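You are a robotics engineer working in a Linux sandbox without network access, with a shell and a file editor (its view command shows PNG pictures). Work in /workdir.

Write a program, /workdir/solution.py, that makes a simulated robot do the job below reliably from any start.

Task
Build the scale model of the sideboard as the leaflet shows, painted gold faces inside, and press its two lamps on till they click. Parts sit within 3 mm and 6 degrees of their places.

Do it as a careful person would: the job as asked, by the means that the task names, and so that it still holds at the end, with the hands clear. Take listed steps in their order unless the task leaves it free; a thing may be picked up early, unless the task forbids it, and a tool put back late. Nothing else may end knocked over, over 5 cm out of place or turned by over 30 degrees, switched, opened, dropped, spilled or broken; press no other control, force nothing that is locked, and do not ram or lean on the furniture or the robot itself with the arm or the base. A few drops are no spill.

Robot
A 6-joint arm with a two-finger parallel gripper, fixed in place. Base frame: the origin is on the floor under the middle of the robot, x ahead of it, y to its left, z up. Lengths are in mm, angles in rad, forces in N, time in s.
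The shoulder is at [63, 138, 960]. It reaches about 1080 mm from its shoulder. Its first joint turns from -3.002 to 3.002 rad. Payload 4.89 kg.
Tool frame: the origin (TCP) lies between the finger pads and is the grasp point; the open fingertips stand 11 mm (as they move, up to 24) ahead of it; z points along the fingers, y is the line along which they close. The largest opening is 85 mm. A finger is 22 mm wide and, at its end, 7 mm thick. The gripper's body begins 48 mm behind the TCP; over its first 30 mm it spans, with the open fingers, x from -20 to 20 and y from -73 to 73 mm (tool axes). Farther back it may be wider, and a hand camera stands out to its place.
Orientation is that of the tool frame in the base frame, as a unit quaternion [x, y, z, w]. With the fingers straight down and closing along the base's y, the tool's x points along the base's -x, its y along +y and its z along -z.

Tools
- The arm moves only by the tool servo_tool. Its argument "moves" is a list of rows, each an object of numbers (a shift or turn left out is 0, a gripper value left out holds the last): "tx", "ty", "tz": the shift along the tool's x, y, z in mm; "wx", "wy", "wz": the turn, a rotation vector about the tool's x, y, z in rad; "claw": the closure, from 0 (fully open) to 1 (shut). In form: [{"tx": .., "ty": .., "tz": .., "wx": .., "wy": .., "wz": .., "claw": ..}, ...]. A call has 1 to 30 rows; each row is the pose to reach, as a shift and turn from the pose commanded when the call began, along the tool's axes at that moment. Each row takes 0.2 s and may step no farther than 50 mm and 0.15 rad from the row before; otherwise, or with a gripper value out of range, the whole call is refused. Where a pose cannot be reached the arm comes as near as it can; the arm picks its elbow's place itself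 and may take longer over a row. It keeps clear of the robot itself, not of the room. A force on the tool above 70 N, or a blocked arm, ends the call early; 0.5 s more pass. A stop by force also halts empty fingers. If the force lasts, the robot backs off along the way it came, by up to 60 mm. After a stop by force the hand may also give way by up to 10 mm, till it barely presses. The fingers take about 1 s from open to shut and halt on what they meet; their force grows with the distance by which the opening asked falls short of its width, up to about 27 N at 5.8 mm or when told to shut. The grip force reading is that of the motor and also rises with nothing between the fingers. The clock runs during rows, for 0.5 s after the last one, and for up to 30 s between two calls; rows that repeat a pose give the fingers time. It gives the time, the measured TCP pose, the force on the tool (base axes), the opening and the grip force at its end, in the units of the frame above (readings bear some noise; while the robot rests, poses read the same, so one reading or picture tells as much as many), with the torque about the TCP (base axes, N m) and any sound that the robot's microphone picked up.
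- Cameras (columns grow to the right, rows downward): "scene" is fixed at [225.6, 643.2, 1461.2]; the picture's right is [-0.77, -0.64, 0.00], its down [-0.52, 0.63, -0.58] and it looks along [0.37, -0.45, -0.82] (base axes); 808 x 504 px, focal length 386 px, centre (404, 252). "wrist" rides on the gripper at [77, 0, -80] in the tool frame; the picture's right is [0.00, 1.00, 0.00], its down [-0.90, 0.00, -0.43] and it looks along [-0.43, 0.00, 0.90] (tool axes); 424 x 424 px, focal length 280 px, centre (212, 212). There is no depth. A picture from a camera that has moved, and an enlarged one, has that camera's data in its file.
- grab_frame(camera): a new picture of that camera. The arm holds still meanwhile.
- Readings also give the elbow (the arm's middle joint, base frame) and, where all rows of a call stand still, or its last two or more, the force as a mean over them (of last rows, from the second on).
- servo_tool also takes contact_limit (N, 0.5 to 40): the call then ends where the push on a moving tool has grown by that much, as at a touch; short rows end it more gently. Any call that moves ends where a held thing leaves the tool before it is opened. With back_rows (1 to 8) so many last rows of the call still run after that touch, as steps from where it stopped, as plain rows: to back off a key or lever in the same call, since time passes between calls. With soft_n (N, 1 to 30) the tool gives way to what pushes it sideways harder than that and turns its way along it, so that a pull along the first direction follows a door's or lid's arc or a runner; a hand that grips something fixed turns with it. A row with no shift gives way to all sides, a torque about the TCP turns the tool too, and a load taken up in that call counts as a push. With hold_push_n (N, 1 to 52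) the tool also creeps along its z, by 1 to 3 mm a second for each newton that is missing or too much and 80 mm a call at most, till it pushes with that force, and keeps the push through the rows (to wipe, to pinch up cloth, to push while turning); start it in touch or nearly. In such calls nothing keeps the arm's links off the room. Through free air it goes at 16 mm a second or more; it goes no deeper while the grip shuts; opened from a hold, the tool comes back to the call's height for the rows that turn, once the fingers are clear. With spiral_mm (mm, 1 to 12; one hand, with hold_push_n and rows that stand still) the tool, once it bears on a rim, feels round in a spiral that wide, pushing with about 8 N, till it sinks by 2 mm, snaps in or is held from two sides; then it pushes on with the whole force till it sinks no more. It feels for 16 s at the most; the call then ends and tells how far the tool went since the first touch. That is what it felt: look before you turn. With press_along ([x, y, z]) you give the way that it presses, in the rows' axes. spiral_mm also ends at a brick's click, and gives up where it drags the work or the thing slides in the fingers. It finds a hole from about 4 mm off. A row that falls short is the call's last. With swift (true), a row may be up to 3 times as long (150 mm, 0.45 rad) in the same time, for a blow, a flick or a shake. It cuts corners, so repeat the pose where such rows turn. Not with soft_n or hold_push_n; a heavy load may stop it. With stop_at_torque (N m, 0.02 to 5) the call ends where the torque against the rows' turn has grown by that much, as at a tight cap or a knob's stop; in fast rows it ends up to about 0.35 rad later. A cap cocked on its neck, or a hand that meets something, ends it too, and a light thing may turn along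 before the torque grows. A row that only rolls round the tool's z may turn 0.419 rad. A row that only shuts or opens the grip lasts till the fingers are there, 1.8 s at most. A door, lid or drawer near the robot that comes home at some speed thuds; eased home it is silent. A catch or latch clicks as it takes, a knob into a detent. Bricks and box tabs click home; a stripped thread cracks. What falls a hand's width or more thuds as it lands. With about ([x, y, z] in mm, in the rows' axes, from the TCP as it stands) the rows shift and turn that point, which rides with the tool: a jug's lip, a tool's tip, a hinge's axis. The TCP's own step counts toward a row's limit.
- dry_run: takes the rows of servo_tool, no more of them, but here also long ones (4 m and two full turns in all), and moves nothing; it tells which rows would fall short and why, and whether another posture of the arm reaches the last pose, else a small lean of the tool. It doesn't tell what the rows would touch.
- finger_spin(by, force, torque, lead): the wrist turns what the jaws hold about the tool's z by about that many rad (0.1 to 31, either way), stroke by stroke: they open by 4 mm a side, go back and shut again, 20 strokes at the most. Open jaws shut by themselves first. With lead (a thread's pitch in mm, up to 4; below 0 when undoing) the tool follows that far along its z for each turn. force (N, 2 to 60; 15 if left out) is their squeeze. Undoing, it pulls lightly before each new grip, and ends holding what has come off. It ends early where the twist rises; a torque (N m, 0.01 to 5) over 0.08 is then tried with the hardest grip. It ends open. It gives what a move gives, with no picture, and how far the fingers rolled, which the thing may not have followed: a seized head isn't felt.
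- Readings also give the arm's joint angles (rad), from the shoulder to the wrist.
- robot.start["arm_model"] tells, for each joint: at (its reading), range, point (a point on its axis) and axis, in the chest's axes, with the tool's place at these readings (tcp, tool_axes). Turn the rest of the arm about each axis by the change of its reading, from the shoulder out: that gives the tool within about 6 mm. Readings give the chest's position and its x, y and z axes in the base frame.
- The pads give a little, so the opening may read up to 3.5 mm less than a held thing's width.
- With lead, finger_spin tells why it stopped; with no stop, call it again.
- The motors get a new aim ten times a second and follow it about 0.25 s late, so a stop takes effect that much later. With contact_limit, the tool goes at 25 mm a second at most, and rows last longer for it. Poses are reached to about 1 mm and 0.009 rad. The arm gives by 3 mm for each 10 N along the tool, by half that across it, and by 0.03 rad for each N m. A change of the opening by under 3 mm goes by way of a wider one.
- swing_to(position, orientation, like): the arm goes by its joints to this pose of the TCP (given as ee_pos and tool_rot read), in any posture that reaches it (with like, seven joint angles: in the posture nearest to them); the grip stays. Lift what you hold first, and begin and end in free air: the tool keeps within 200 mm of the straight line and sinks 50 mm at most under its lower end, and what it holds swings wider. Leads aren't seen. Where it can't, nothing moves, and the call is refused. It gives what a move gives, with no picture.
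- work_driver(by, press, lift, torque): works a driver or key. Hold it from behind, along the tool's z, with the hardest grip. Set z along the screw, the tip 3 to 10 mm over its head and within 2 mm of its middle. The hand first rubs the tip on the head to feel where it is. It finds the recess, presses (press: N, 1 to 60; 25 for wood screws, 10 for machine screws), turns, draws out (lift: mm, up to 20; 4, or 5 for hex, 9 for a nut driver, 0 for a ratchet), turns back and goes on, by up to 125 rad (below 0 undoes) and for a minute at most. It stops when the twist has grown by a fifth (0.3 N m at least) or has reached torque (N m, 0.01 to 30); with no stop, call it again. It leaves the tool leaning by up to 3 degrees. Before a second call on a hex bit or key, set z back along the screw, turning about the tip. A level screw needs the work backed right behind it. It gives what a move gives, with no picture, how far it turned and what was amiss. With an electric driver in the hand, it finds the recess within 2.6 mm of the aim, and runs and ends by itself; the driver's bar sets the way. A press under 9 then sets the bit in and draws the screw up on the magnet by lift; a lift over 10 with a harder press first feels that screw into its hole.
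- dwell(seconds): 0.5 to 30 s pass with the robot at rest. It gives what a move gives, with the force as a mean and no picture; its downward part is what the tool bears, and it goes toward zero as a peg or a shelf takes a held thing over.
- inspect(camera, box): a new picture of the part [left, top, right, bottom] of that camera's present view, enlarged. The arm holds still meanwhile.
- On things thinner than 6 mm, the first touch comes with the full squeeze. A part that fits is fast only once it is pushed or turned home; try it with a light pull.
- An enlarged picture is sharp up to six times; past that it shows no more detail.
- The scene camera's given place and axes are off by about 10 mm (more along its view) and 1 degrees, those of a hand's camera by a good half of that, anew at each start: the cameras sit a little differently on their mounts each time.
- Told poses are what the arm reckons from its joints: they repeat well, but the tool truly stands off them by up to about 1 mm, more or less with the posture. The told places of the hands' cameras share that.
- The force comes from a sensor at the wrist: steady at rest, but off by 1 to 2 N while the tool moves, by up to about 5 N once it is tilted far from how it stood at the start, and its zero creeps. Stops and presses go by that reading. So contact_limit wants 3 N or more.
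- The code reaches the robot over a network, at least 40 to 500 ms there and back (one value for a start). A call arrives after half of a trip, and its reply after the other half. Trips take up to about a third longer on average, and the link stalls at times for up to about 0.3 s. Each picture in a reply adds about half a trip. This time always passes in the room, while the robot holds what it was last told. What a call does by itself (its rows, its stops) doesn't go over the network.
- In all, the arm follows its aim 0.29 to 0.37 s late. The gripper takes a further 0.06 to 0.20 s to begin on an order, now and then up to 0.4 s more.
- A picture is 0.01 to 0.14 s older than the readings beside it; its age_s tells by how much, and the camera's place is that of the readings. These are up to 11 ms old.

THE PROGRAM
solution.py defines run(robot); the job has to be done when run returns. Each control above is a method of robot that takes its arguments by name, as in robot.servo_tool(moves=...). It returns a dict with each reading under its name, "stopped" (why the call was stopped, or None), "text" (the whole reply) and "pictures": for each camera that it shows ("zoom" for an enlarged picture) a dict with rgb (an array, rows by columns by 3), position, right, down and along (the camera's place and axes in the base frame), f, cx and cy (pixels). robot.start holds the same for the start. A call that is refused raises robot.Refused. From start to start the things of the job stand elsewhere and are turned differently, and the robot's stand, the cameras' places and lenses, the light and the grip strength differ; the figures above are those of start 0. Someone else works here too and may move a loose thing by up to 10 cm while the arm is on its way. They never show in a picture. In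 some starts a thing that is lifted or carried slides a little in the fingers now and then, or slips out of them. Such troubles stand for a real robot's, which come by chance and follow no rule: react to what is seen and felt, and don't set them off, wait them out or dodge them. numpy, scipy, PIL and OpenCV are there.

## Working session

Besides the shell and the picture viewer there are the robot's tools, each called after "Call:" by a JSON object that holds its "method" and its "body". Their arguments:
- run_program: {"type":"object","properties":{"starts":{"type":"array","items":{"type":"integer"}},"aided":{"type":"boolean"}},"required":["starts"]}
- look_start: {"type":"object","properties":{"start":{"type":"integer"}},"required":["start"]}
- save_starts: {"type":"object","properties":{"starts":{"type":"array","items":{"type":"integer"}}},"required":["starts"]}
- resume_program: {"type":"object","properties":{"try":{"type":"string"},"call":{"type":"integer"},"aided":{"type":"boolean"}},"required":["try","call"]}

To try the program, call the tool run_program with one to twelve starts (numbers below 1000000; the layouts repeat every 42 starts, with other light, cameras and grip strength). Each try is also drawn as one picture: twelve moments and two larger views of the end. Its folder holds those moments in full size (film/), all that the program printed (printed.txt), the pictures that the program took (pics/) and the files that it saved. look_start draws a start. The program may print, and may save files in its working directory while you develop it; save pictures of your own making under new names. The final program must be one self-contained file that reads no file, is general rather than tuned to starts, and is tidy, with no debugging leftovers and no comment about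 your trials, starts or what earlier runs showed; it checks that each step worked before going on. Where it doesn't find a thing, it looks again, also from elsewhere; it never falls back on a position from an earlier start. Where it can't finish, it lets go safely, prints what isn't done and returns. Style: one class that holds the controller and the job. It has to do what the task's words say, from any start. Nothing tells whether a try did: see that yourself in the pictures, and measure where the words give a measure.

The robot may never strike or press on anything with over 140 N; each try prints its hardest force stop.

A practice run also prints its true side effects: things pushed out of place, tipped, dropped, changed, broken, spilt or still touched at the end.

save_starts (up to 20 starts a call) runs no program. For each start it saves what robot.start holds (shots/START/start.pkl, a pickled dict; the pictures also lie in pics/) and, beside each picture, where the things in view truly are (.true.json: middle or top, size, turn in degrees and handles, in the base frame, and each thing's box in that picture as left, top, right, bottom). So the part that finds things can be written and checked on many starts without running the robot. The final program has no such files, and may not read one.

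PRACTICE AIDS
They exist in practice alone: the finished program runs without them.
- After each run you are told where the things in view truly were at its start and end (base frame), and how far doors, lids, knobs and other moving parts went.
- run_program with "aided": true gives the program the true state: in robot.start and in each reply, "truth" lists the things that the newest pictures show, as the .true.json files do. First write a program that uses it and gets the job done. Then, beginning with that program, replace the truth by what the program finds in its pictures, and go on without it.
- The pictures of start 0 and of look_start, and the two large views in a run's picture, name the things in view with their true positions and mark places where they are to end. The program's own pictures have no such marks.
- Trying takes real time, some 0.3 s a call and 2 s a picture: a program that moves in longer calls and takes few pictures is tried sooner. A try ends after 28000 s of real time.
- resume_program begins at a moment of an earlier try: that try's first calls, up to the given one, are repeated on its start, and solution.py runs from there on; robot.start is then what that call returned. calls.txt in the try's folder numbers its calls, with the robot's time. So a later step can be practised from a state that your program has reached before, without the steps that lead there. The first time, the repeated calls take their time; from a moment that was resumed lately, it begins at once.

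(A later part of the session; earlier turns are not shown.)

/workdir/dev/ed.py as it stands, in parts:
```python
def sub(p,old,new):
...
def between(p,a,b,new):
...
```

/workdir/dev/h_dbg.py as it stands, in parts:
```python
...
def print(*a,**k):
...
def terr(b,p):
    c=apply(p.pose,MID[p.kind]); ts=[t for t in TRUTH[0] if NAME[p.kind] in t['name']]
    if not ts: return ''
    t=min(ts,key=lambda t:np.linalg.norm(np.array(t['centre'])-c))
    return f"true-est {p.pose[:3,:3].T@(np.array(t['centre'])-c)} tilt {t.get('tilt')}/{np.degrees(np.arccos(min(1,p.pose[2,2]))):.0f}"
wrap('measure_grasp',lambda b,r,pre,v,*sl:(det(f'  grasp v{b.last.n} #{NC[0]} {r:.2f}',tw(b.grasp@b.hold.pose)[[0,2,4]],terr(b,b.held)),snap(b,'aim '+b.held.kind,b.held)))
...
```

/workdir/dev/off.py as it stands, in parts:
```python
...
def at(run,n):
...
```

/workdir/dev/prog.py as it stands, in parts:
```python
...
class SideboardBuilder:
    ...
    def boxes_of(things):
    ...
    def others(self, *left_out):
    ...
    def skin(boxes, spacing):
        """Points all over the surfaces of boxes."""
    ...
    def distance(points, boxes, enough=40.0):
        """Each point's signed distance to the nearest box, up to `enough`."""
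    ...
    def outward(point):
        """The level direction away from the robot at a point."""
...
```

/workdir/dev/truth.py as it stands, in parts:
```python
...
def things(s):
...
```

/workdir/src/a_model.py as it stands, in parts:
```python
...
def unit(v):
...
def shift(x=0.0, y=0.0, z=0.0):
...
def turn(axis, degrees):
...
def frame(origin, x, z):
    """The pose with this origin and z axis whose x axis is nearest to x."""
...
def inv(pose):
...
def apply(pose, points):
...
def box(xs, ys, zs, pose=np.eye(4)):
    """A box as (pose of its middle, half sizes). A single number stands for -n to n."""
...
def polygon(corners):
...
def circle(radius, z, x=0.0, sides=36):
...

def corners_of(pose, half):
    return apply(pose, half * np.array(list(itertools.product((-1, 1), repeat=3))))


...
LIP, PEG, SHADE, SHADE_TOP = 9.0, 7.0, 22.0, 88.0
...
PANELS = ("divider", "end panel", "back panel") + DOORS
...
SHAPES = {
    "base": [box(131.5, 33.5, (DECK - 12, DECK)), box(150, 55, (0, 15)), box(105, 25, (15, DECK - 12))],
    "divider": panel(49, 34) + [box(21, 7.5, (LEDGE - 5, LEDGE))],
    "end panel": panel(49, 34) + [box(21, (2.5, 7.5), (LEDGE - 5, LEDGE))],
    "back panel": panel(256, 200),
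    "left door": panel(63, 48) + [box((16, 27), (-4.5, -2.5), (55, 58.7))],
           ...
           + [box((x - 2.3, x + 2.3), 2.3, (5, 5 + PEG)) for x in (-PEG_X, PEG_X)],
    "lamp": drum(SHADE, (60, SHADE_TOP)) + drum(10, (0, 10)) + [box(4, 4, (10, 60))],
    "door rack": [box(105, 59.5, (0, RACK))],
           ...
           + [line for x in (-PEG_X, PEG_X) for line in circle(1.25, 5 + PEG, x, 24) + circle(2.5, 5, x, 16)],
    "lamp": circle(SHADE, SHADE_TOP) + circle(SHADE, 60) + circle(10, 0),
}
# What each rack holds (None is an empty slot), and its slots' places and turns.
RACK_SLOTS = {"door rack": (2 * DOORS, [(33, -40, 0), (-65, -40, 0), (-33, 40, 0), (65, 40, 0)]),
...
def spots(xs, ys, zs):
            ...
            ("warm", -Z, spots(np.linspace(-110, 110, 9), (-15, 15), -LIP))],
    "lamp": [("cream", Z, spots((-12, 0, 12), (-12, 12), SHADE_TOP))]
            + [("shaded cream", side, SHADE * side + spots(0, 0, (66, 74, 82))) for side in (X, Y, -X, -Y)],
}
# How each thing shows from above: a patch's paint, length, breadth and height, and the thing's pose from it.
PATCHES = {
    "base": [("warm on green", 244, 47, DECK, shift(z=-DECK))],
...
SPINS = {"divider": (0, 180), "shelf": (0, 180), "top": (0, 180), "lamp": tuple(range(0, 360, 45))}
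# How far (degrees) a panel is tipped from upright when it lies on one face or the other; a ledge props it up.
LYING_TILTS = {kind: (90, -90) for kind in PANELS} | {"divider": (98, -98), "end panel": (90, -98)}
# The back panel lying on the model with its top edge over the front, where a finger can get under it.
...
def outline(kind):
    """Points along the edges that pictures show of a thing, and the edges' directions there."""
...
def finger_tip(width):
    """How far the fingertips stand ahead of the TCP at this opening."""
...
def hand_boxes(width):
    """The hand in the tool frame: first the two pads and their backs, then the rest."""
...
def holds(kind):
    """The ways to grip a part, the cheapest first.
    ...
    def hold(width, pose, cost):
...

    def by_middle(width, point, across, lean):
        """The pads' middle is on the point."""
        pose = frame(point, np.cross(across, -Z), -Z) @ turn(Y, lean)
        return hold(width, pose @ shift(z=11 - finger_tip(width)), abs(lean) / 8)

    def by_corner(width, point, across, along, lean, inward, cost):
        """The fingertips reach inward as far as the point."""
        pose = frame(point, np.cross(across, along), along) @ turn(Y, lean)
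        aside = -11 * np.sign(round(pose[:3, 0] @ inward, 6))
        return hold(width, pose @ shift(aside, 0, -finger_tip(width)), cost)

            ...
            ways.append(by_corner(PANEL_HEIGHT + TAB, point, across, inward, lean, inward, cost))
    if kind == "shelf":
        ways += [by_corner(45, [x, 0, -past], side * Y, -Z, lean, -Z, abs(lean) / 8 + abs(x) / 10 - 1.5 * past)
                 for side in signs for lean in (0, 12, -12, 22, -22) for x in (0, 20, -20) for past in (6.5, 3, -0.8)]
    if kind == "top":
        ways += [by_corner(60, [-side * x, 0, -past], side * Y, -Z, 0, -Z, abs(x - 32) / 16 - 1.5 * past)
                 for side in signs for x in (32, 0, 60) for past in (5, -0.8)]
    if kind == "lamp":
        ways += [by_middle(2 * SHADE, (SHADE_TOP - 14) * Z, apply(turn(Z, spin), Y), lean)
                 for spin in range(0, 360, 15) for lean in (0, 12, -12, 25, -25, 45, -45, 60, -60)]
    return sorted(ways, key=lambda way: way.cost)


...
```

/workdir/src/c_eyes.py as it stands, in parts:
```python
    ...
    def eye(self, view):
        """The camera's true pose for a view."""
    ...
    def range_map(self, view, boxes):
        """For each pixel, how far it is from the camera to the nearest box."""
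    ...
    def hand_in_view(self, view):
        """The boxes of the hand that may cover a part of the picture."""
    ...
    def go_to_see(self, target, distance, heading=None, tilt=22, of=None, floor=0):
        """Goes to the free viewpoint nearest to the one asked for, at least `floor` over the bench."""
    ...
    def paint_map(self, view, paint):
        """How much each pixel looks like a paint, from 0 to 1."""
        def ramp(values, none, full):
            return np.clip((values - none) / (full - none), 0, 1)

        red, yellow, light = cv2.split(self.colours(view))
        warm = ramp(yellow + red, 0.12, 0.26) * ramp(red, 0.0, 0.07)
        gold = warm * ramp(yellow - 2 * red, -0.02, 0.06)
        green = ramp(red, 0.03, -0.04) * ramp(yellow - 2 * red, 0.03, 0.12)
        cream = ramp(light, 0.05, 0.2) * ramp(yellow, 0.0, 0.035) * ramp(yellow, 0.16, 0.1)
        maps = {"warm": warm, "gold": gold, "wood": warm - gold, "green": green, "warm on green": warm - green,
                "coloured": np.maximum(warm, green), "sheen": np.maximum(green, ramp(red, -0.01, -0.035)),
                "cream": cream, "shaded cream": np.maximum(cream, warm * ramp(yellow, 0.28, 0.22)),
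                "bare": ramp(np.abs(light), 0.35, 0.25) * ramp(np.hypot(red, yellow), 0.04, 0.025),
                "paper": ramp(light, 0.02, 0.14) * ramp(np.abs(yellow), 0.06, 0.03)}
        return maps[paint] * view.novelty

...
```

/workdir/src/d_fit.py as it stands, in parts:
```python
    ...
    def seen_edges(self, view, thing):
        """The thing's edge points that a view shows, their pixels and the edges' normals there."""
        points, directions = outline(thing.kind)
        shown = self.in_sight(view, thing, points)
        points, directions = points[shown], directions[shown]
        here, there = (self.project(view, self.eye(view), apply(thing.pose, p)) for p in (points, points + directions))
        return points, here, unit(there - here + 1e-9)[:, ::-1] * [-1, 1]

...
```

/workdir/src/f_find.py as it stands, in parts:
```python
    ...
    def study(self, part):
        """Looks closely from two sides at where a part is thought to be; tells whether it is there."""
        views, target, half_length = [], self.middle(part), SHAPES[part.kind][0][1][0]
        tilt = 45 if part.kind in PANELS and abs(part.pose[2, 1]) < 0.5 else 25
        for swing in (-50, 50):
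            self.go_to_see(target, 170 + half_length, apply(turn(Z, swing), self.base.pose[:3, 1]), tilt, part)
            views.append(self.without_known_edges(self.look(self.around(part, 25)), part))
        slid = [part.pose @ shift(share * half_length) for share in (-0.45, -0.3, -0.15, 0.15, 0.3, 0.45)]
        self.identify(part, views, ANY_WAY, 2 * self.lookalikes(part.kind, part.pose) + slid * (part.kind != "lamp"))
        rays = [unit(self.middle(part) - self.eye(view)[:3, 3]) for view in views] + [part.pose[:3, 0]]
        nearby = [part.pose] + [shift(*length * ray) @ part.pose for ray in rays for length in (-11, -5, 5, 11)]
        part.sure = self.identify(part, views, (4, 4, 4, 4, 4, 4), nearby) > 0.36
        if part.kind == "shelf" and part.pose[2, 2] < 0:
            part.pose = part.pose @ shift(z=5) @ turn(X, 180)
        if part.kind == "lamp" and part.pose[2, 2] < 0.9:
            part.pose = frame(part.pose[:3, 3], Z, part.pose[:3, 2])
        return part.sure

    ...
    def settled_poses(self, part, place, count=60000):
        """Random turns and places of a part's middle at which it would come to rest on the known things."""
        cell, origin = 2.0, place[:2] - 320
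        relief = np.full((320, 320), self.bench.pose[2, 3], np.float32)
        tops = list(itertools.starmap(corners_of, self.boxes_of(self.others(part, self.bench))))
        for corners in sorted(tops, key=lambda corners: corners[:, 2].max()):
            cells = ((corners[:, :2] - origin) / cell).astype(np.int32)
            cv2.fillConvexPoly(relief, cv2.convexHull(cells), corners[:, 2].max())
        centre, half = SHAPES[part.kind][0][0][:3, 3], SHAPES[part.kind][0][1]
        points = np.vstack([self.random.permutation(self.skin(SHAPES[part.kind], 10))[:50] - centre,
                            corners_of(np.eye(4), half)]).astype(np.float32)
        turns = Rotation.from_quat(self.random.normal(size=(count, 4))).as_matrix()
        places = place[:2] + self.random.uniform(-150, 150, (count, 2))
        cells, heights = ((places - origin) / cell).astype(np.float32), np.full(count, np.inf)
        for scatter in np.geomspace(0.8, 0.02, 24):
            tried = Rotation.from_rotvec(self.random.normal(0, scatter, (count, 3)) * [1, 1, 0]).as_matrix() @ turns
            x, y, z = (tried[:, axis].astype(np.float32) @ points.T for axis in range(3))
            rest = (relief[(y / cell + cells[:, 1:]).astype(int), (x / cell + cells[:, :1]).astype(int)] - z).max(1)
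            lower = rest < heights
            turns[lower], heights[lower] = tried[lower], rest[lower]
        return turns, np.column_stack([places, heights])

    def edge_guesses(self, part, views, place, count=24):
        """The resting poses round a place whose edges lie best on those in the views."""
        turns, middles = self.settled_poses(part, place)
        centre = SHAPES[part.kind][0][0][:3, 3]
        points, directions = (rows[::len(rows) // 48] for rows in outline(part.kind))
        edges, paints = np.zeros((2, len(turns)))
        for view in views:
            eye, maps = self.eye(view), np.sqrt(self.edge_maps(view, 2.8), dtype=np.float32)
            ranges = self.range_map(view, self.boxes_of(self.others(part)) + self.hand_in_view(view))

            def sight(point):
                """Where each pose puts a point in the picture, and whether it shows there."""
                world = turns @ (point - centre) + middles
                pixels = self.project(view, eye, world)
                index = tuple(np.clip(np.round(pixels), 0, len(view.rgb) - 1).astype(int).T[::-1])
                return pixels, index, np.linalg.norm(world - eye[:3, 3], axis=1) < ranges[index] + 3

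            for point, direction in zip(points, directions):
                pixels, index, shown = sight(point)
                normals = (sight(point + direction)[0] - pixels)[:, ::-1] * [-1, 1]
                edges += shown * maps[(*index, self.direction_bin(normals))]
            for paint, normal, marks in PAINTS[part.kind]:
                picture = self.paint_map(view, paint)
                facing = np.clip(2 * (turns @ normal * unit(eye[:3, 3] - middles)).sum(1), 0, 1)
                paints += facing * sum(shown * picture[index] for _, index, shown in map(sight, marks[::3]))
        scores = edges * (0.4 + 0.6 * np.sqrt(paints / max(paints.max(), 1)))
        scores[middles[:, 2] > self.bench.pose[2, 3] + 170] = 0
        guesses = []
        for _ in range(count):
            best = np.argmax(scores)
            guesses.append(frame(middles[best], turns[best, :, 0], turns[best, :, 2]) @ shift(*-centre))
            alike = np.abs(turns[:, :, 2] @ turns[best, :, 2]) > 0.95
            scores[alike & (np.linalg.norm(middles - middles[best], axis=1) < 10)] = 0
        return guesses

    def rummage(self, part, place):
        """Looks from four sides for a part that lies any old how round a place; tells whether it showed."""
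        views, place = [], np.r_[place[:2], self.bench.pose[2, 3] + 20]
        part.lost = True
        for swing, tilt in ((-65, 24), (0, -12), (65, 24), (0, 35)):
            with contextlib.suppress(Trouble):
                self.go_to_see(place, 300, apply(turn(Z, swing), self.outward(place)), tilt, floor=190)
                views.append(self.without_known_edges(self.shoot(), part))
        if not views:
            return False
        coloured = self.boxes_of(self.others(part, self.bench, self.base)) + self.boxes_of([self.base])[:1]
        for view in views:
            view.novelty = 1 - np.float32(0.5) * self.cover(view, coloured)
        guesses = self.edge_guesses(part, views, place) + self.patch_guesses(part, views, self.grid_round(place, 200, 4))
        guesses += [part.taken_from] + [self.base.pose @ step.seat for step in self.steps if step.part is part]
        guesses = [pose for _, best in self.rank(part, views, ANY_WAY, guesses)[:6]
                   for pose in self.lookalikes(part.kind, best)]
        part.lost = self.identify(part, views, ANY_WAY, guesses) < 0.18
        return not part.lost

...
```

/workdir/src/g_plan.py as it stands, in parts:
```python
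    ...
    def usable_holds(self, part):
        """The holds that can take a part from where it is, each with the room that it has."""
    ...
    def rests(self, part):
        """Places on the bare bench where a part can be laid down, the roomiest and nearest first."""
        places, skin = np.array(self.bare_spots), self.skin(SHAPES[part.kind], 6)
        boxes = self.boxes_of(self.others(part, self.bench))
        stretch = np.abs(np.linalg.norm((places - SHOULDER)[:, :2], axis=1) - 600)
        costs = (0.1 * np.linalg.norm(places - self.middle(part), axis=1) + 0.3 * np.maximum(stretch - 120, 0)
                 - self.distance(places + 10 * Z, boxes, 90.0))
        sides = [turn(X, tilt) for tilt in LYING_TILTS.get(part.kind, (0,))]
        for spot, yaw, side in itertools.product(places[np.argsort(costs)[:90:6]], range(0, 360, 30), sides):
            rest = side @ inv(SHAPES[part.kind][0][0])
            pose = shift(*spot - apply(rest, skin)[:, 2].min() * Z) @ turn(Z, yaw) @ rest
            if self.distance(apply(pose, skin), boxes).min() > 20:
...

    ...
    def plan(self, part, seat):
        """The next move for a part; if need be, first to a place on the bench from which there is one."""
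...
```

```bash
cd /workdir; grep -h "seated top\|seated shelf" runs/02[4568]*/detail.txt | sed 's/seated //; s/ tilt.*//; s/ v[0-9]*//; s/true-est//' | awk '$1=="top"{print} ' | tr '\n' ';' | cut -c1-1500; echo; grep -h "seated shelf" runs/02[4568]*/detail.txt | sed 's/.*\] \[\([0-9.]*\) .*true-est.*/\1/' | sort -n | tr '\n' ' '
python3 - <<'E'
import sys
sys.path.insert(0,'dev')
from ed import *
sub('src/a_model.py','[box(4, 4, (10, 60))]','[box(3.5, 3.5, (10, 60))]')
sub('src/a_model.py','''    "lamp": circle(SHADE, SHADE_TOP) + circle(SHADE, 60) + circle(10, 0),
''','''    "lamp": circle(SHADE, SHADE_TOP) + circle(SHADE, 60) + circle(10, 0)
            + flanks((SHADE, 60), (SHADE, SHADE_TOP)) + flanks((10, 0), (10.3, 10), (5.2, 27), (5.2, 32), (8, 54)),
''')
sub('src/a_model.py','''def corners_of(pose, half):''','''def flanks(*profile):
    """The two sides of a round thing with these radii and heights, as seen from its x axis."""
    return [line for side in (1, -1) for line in polygon([(0, side * radius, z) for radius, z in profile])[:-1]]


def corners_of(pose, half):''')
between('src/a_model.py','''    "lamp": [("cream", Z''','''}
# How each thing shows''','''    "lamp": [("linen", side * Z, spots((-12, 0, 12), (-12, 12), 74 + 14 * side)) for side in (1, -1)]
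            + [("linen", side, SHADE * side + spots(0, 0, (66, 74, 82))) for side in (X, Y, -X, -Y)],
''')
sub('src/c_eyes.py','''        cream = ramp(light, 0.05, 0.2) * ramp(yellow, 0.0, 0.035) * ramp(yellow, 0.16, 0.1)
''','')
sub('src/c_eyes.py','''                "cream": cream, "shaded cream": np.maximum(cream, warm * ramp(yellow, 0.28, 0.22)),
''','''                "cream": ramp(light, 0.05, 0.2) * ramp(yellow, 0.0, 0.035) * ramp(yellow, 0.18, 0.12),
                "linen": ramp(yellow, 0.015, 0.045) * ramp(yellow, 0.28, 0.22) * ramp(np.abs(red - 0.065), 0.08, 0.05),
''')
sub('src/d_fit.py','''        points, directions = outline(thing.kind)
        shown''','''        points, directions = outline(thing.kind)
        if thing.kind == "lamp":
            facing = frame(np.zeros(3), apply(inv(thing.pose), self.eye(view)[:3, 3]), Z)
            points, directions = apply(facing, points), apply(facing, directions)
        shown''')
sub('src/f_find.py','''part.kind == "lamp" and part.pose[2, 2] < 0.9:''','''part.kind == "lamp" and abs(part.pose[2, 2]) < 0.9:''')
sub('src/f_find.py','''        """Random turns and places of a part's middle at which it would come to rest on the known things."""''',
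'''        """Random turns and places of a part's middle at which it rests on the known things: on end, or tumbled."""''')
sub('src/f_find.py','''        turns = Rotation.from_quat(self.random.normal(size=(count, 4))).as_matrix()
''','''        ways = np.repeat([[0, 0, 1, 1], [1, 1, 0, 0], [1, 1, 1, 1]], [count // 8, count // 8, 3 * count // 4], axis=0)
        turns = Rotation.from_quat(self.random.normal(size=(count, 4)) * ways).as_matrix()
        tipping = ways.min(1, keepdims=True) * [1, 1, 0]
''')
sub('src/f_find.py','''self.random.normal(0, scatter, (count, 3)) * [1, 1, 0])''','''self.random.normal(0, scatter, (count, 3)) * tipping)''')
sub('src/f_find.py','''            ranges = self.range_map(view, self.boxes_of(self.others(part)) + self.hand_in_view(view))
''','''            ranges = self.range_map(view, self.boxes_of(self.others(part)) + self.hand_in_view(view))
            if part.kind == "lamp":
                turns[:, :, 1] = unit(np.cross(turns[:, :, 2], eye[:3, 3] - middles))
                turns[:, :, 0] = np.cross(turns[:, :, 1], turns[:, :, 2])
''')
sub('src/f_find.py','self.bench.pose[2, 3] + 170] = 0','self.bench.pose[2, 3] + 140 + centre[2]] = 0')
sub('src/f_find.py','''        part.lost = True
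        for swing, tilt in ((-65, 24), (0, -12), (65, 24), (0, 35)):
            with contextlib.suppress(Trouble):
                self.go_to_see(place, 300, apply(turn(Z, swing), self.outward(place)), tilt, floor=190)''','''        part.lost, floor = True, 240 if part.kind == "lamp" else 190
        for swing, tilt in ((-65, 24), (0, -12), (65, 24), (0, 35)):
            with contextlib.suppress(Trouble):
                self.go_to_see(place, floor + 110, apply(turn(Z, swing), self.outward(place)), tilt, floor=floor)''')
between('src/a_model.py','''    def by_middle(width''','''    def by_corner''','''    def by_middle(width, point, across, lean, short=0):
        """The pads' middle is on the point, or stops this far short of it."""
        pose = frame(point, np.cross(across, -Z), -Z) @ turn(Y, lean)
        return hold(width, pose @ shift(z=11 - finger_tip(width) - short), abs(lean) / 8 + short / 2)

''')
between('src/a_model.py','''        ways += [by_middle(2 * SHADE''','''    return sorted(ways''','''        ways += [by_middle(2 * SHADE, (SHADE_TOP - 14) * Z, apply(turn(Z, spin), Y), side * lean, short)
                 for spin in range(0, 360, 15) for side in signs
                 for lean, short in ((0, 0), (12, 0), (25, 0), (45, 5), (60, 5), (80, 5), (100, 5), (125, 12), (140, 12))]
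''')
sub('src/a_model.py','''# How far (degrees) a panel is tipped from upright when it lies on one face or the other; a ledge props it up.
LYING_TILTS = {kind: (90, -90) for kind in PANELS} | {"divider": (98, -98), "end panel": (90, -98)}''',
'''# How far (degrees) a part is tipped from upright in each way that it rests on the bench; a ledge props a panel up.
RESTING_TILTS = {kind: (90, -90) for kind in PANELS} | {"divider": (98, -98), "end panel": (90, -98), "lamp": (0, 78.6)}''')
sub('src/g_plan.py','''        sides = [turn(X, tilt) for tilt in LYING_TILTS.get(part.kind, (0,))]
''','''        spins = (0, 45, 90, 135) if part.kind == "lamp" else (0,)
        sides = [turn(X, tilt) @ turn(Z, spin) for tilt in RESTING_TILTS.get(part.kind, (0,)) for spin in spins]
''')
E
python3 dev/build.py; cat > /tmp/a.py <<'E'
import sys,time; sys.path.insert(0,'/workdir/dev')
from off import *
b,_=at('028_start43',164)
sk=b.skin(SHAPES['lamp'],3)
print([(round(np.degrees(np.arccos(-h.pose[2,2]))),round(b.distance(apply(inv(h.pose),sk),hand_boxes(44)[4:]).min())) for h in holds('lamp') if abs(h.pose[1,1]-1)<1e-6])
for run,n,pose in (('028_start43',164,None),('028_start44',215,shift(-298.6,-87.8,88.3)@turn(X,180)),('028_start44',215,shift(0,-150,10)@turn(X,78.6)),('028_start44',215,shift(0,-100,10)@turn(X,-78.6)),('028_start44',215,shift(200,-150,10)@turn(Y,78.6)),('028_start44',215,shift(-30,85,10)@turn(Y,78.6)),('028_start44',215,shift(-30,0,119))):
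    b,_=at(run,n); st=[s for s in b.steps if not s.done][0]; lamp=st.part; lamp.lost=False
    if pose is not None: lamp.pose=b.base.pose@pose
    if abs(lamp.pose[2,2])<0.9: lamp.pose=frame(lamp.pose[:3,3],Z,lamp.pose[:3,2])
    t=time.time(); m=b.plan(lamp,st.seat)
    print(len(b.usable_holds(lamp)),None if m is None else (round(np.degrees(np.arccos(-m[0].pose[2,2]))),m[1][0].kind,m[1][1][2,2].round(2)),round(time.time()-t))
E
python3 /tmp/a.py
```

```text
 top False [0.8, 0.68] [0.6 4.3 2.1]  [0.8 -0.8 1.6]; top False [0.74, 0.64] [0.8 4.3 2.4]  [1.9 -1. 1.6]; top True [0.85, 0.61] [0.6 -0.4 0.3]  [0.6 -1.6 2.3]; top True [0.8, 0.62] [0.3 0.2 0.7]  [-0.1 -0.6 2.5]; top True [0.77, 0.61] [0.2 -0. 0.4]  [1.1 -0.5 0.8]; top False [0.73, 0.58] [0.3 4. 1.4]  [5.3 -0.1 1.6]; top True [0.81, 0.72] [0.2 0.8 0.5]  [0.4 0.9 0.9]; top True [0.77, 0.62] [0.2 0.8 0.7]  [-0.1 -0.2 -0.5]; top True [0.69, 0.55] [0.2 -0.1 0.6]  [0.3 -0.1 1.6]; top True [0.7, 0.57] [0.9 1.1 0.4]  [0.1 -0.3 1.5]; top True [0.8, 0.63] [0.9 0.7 0.4]  [0.6 -0.1 -0.3]; top True [0.79, 0.71] [0.8 1.3 0.3]  [-0. -0. 1.9]; top True [0.8, 0.63] [0.8 0.9 0.3]  [-0.1 0.7 1.4]; top True [0.57, 0.61] [0.7 0.5 0.3]  [0.5 -1.9 0.2]; top True [0.62, 0.63] [0.5 0.4 0.3]  [0.3 -0.2 0.3]; top True [0.65, 0.64] [0.4 0.5 0.4]  [-0.5 -1. 1.4]; top True [0.5, 0.61] [2.1 0.1 0.4]  [0.3 -0.7 1.5];

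0. 0. 0. 0. 0. 0. 0. 0. 0. 0. 0.1 0.2 0.3 0.6 0.8 0.8 0.8 0.9 0.9 1. 1. 1.1 1.2 1.2 1.3 1.3 1.3 1.4 1.6 1.6 2. 2.7 [(0, 14), (0, 14), (12, 12), (12, 12), (25, 11), (25, 11), (45, 13), (45, 13), (60, 14), (60, 14), (80, 16), (80, 16), (100, 16), (100, 16), (125, 20), (125, 20), (140, 16), (140, 16)]
6 (125, 'bench', np.float64(0.2)) 1
55 (140, 'bench', np.float64(0.2)) 1
19 (60, 'base', np.float64(1.0)) 1
0 None 1
41 (25, 'base', np.float64(1.0)) 1
0 None 1
196 (0, 'base', np.float64(1.0)) 4
```

```bash
cd /workdir; ls; ls runs | tail -12; wc -l src/*.py
```

```text
dev
pics
runs
shots
solution.py
src
start0
025_start14
025_start15
025_start17
025_start18
025_start19
025_start55
026_start17
027_start17
028_start42
028_start43
028_start44
028_start45
  313 src/a_model.py
  253 src/b_arm.py
  194 src/c_eyes.py
  164 src/d_fit.py
  171 src/e_survey.py
  167 src/f_find.py
  102 src/g_plan.py
  263 src/h_hands.py
  110 src/i_job.py
 1737 total
```

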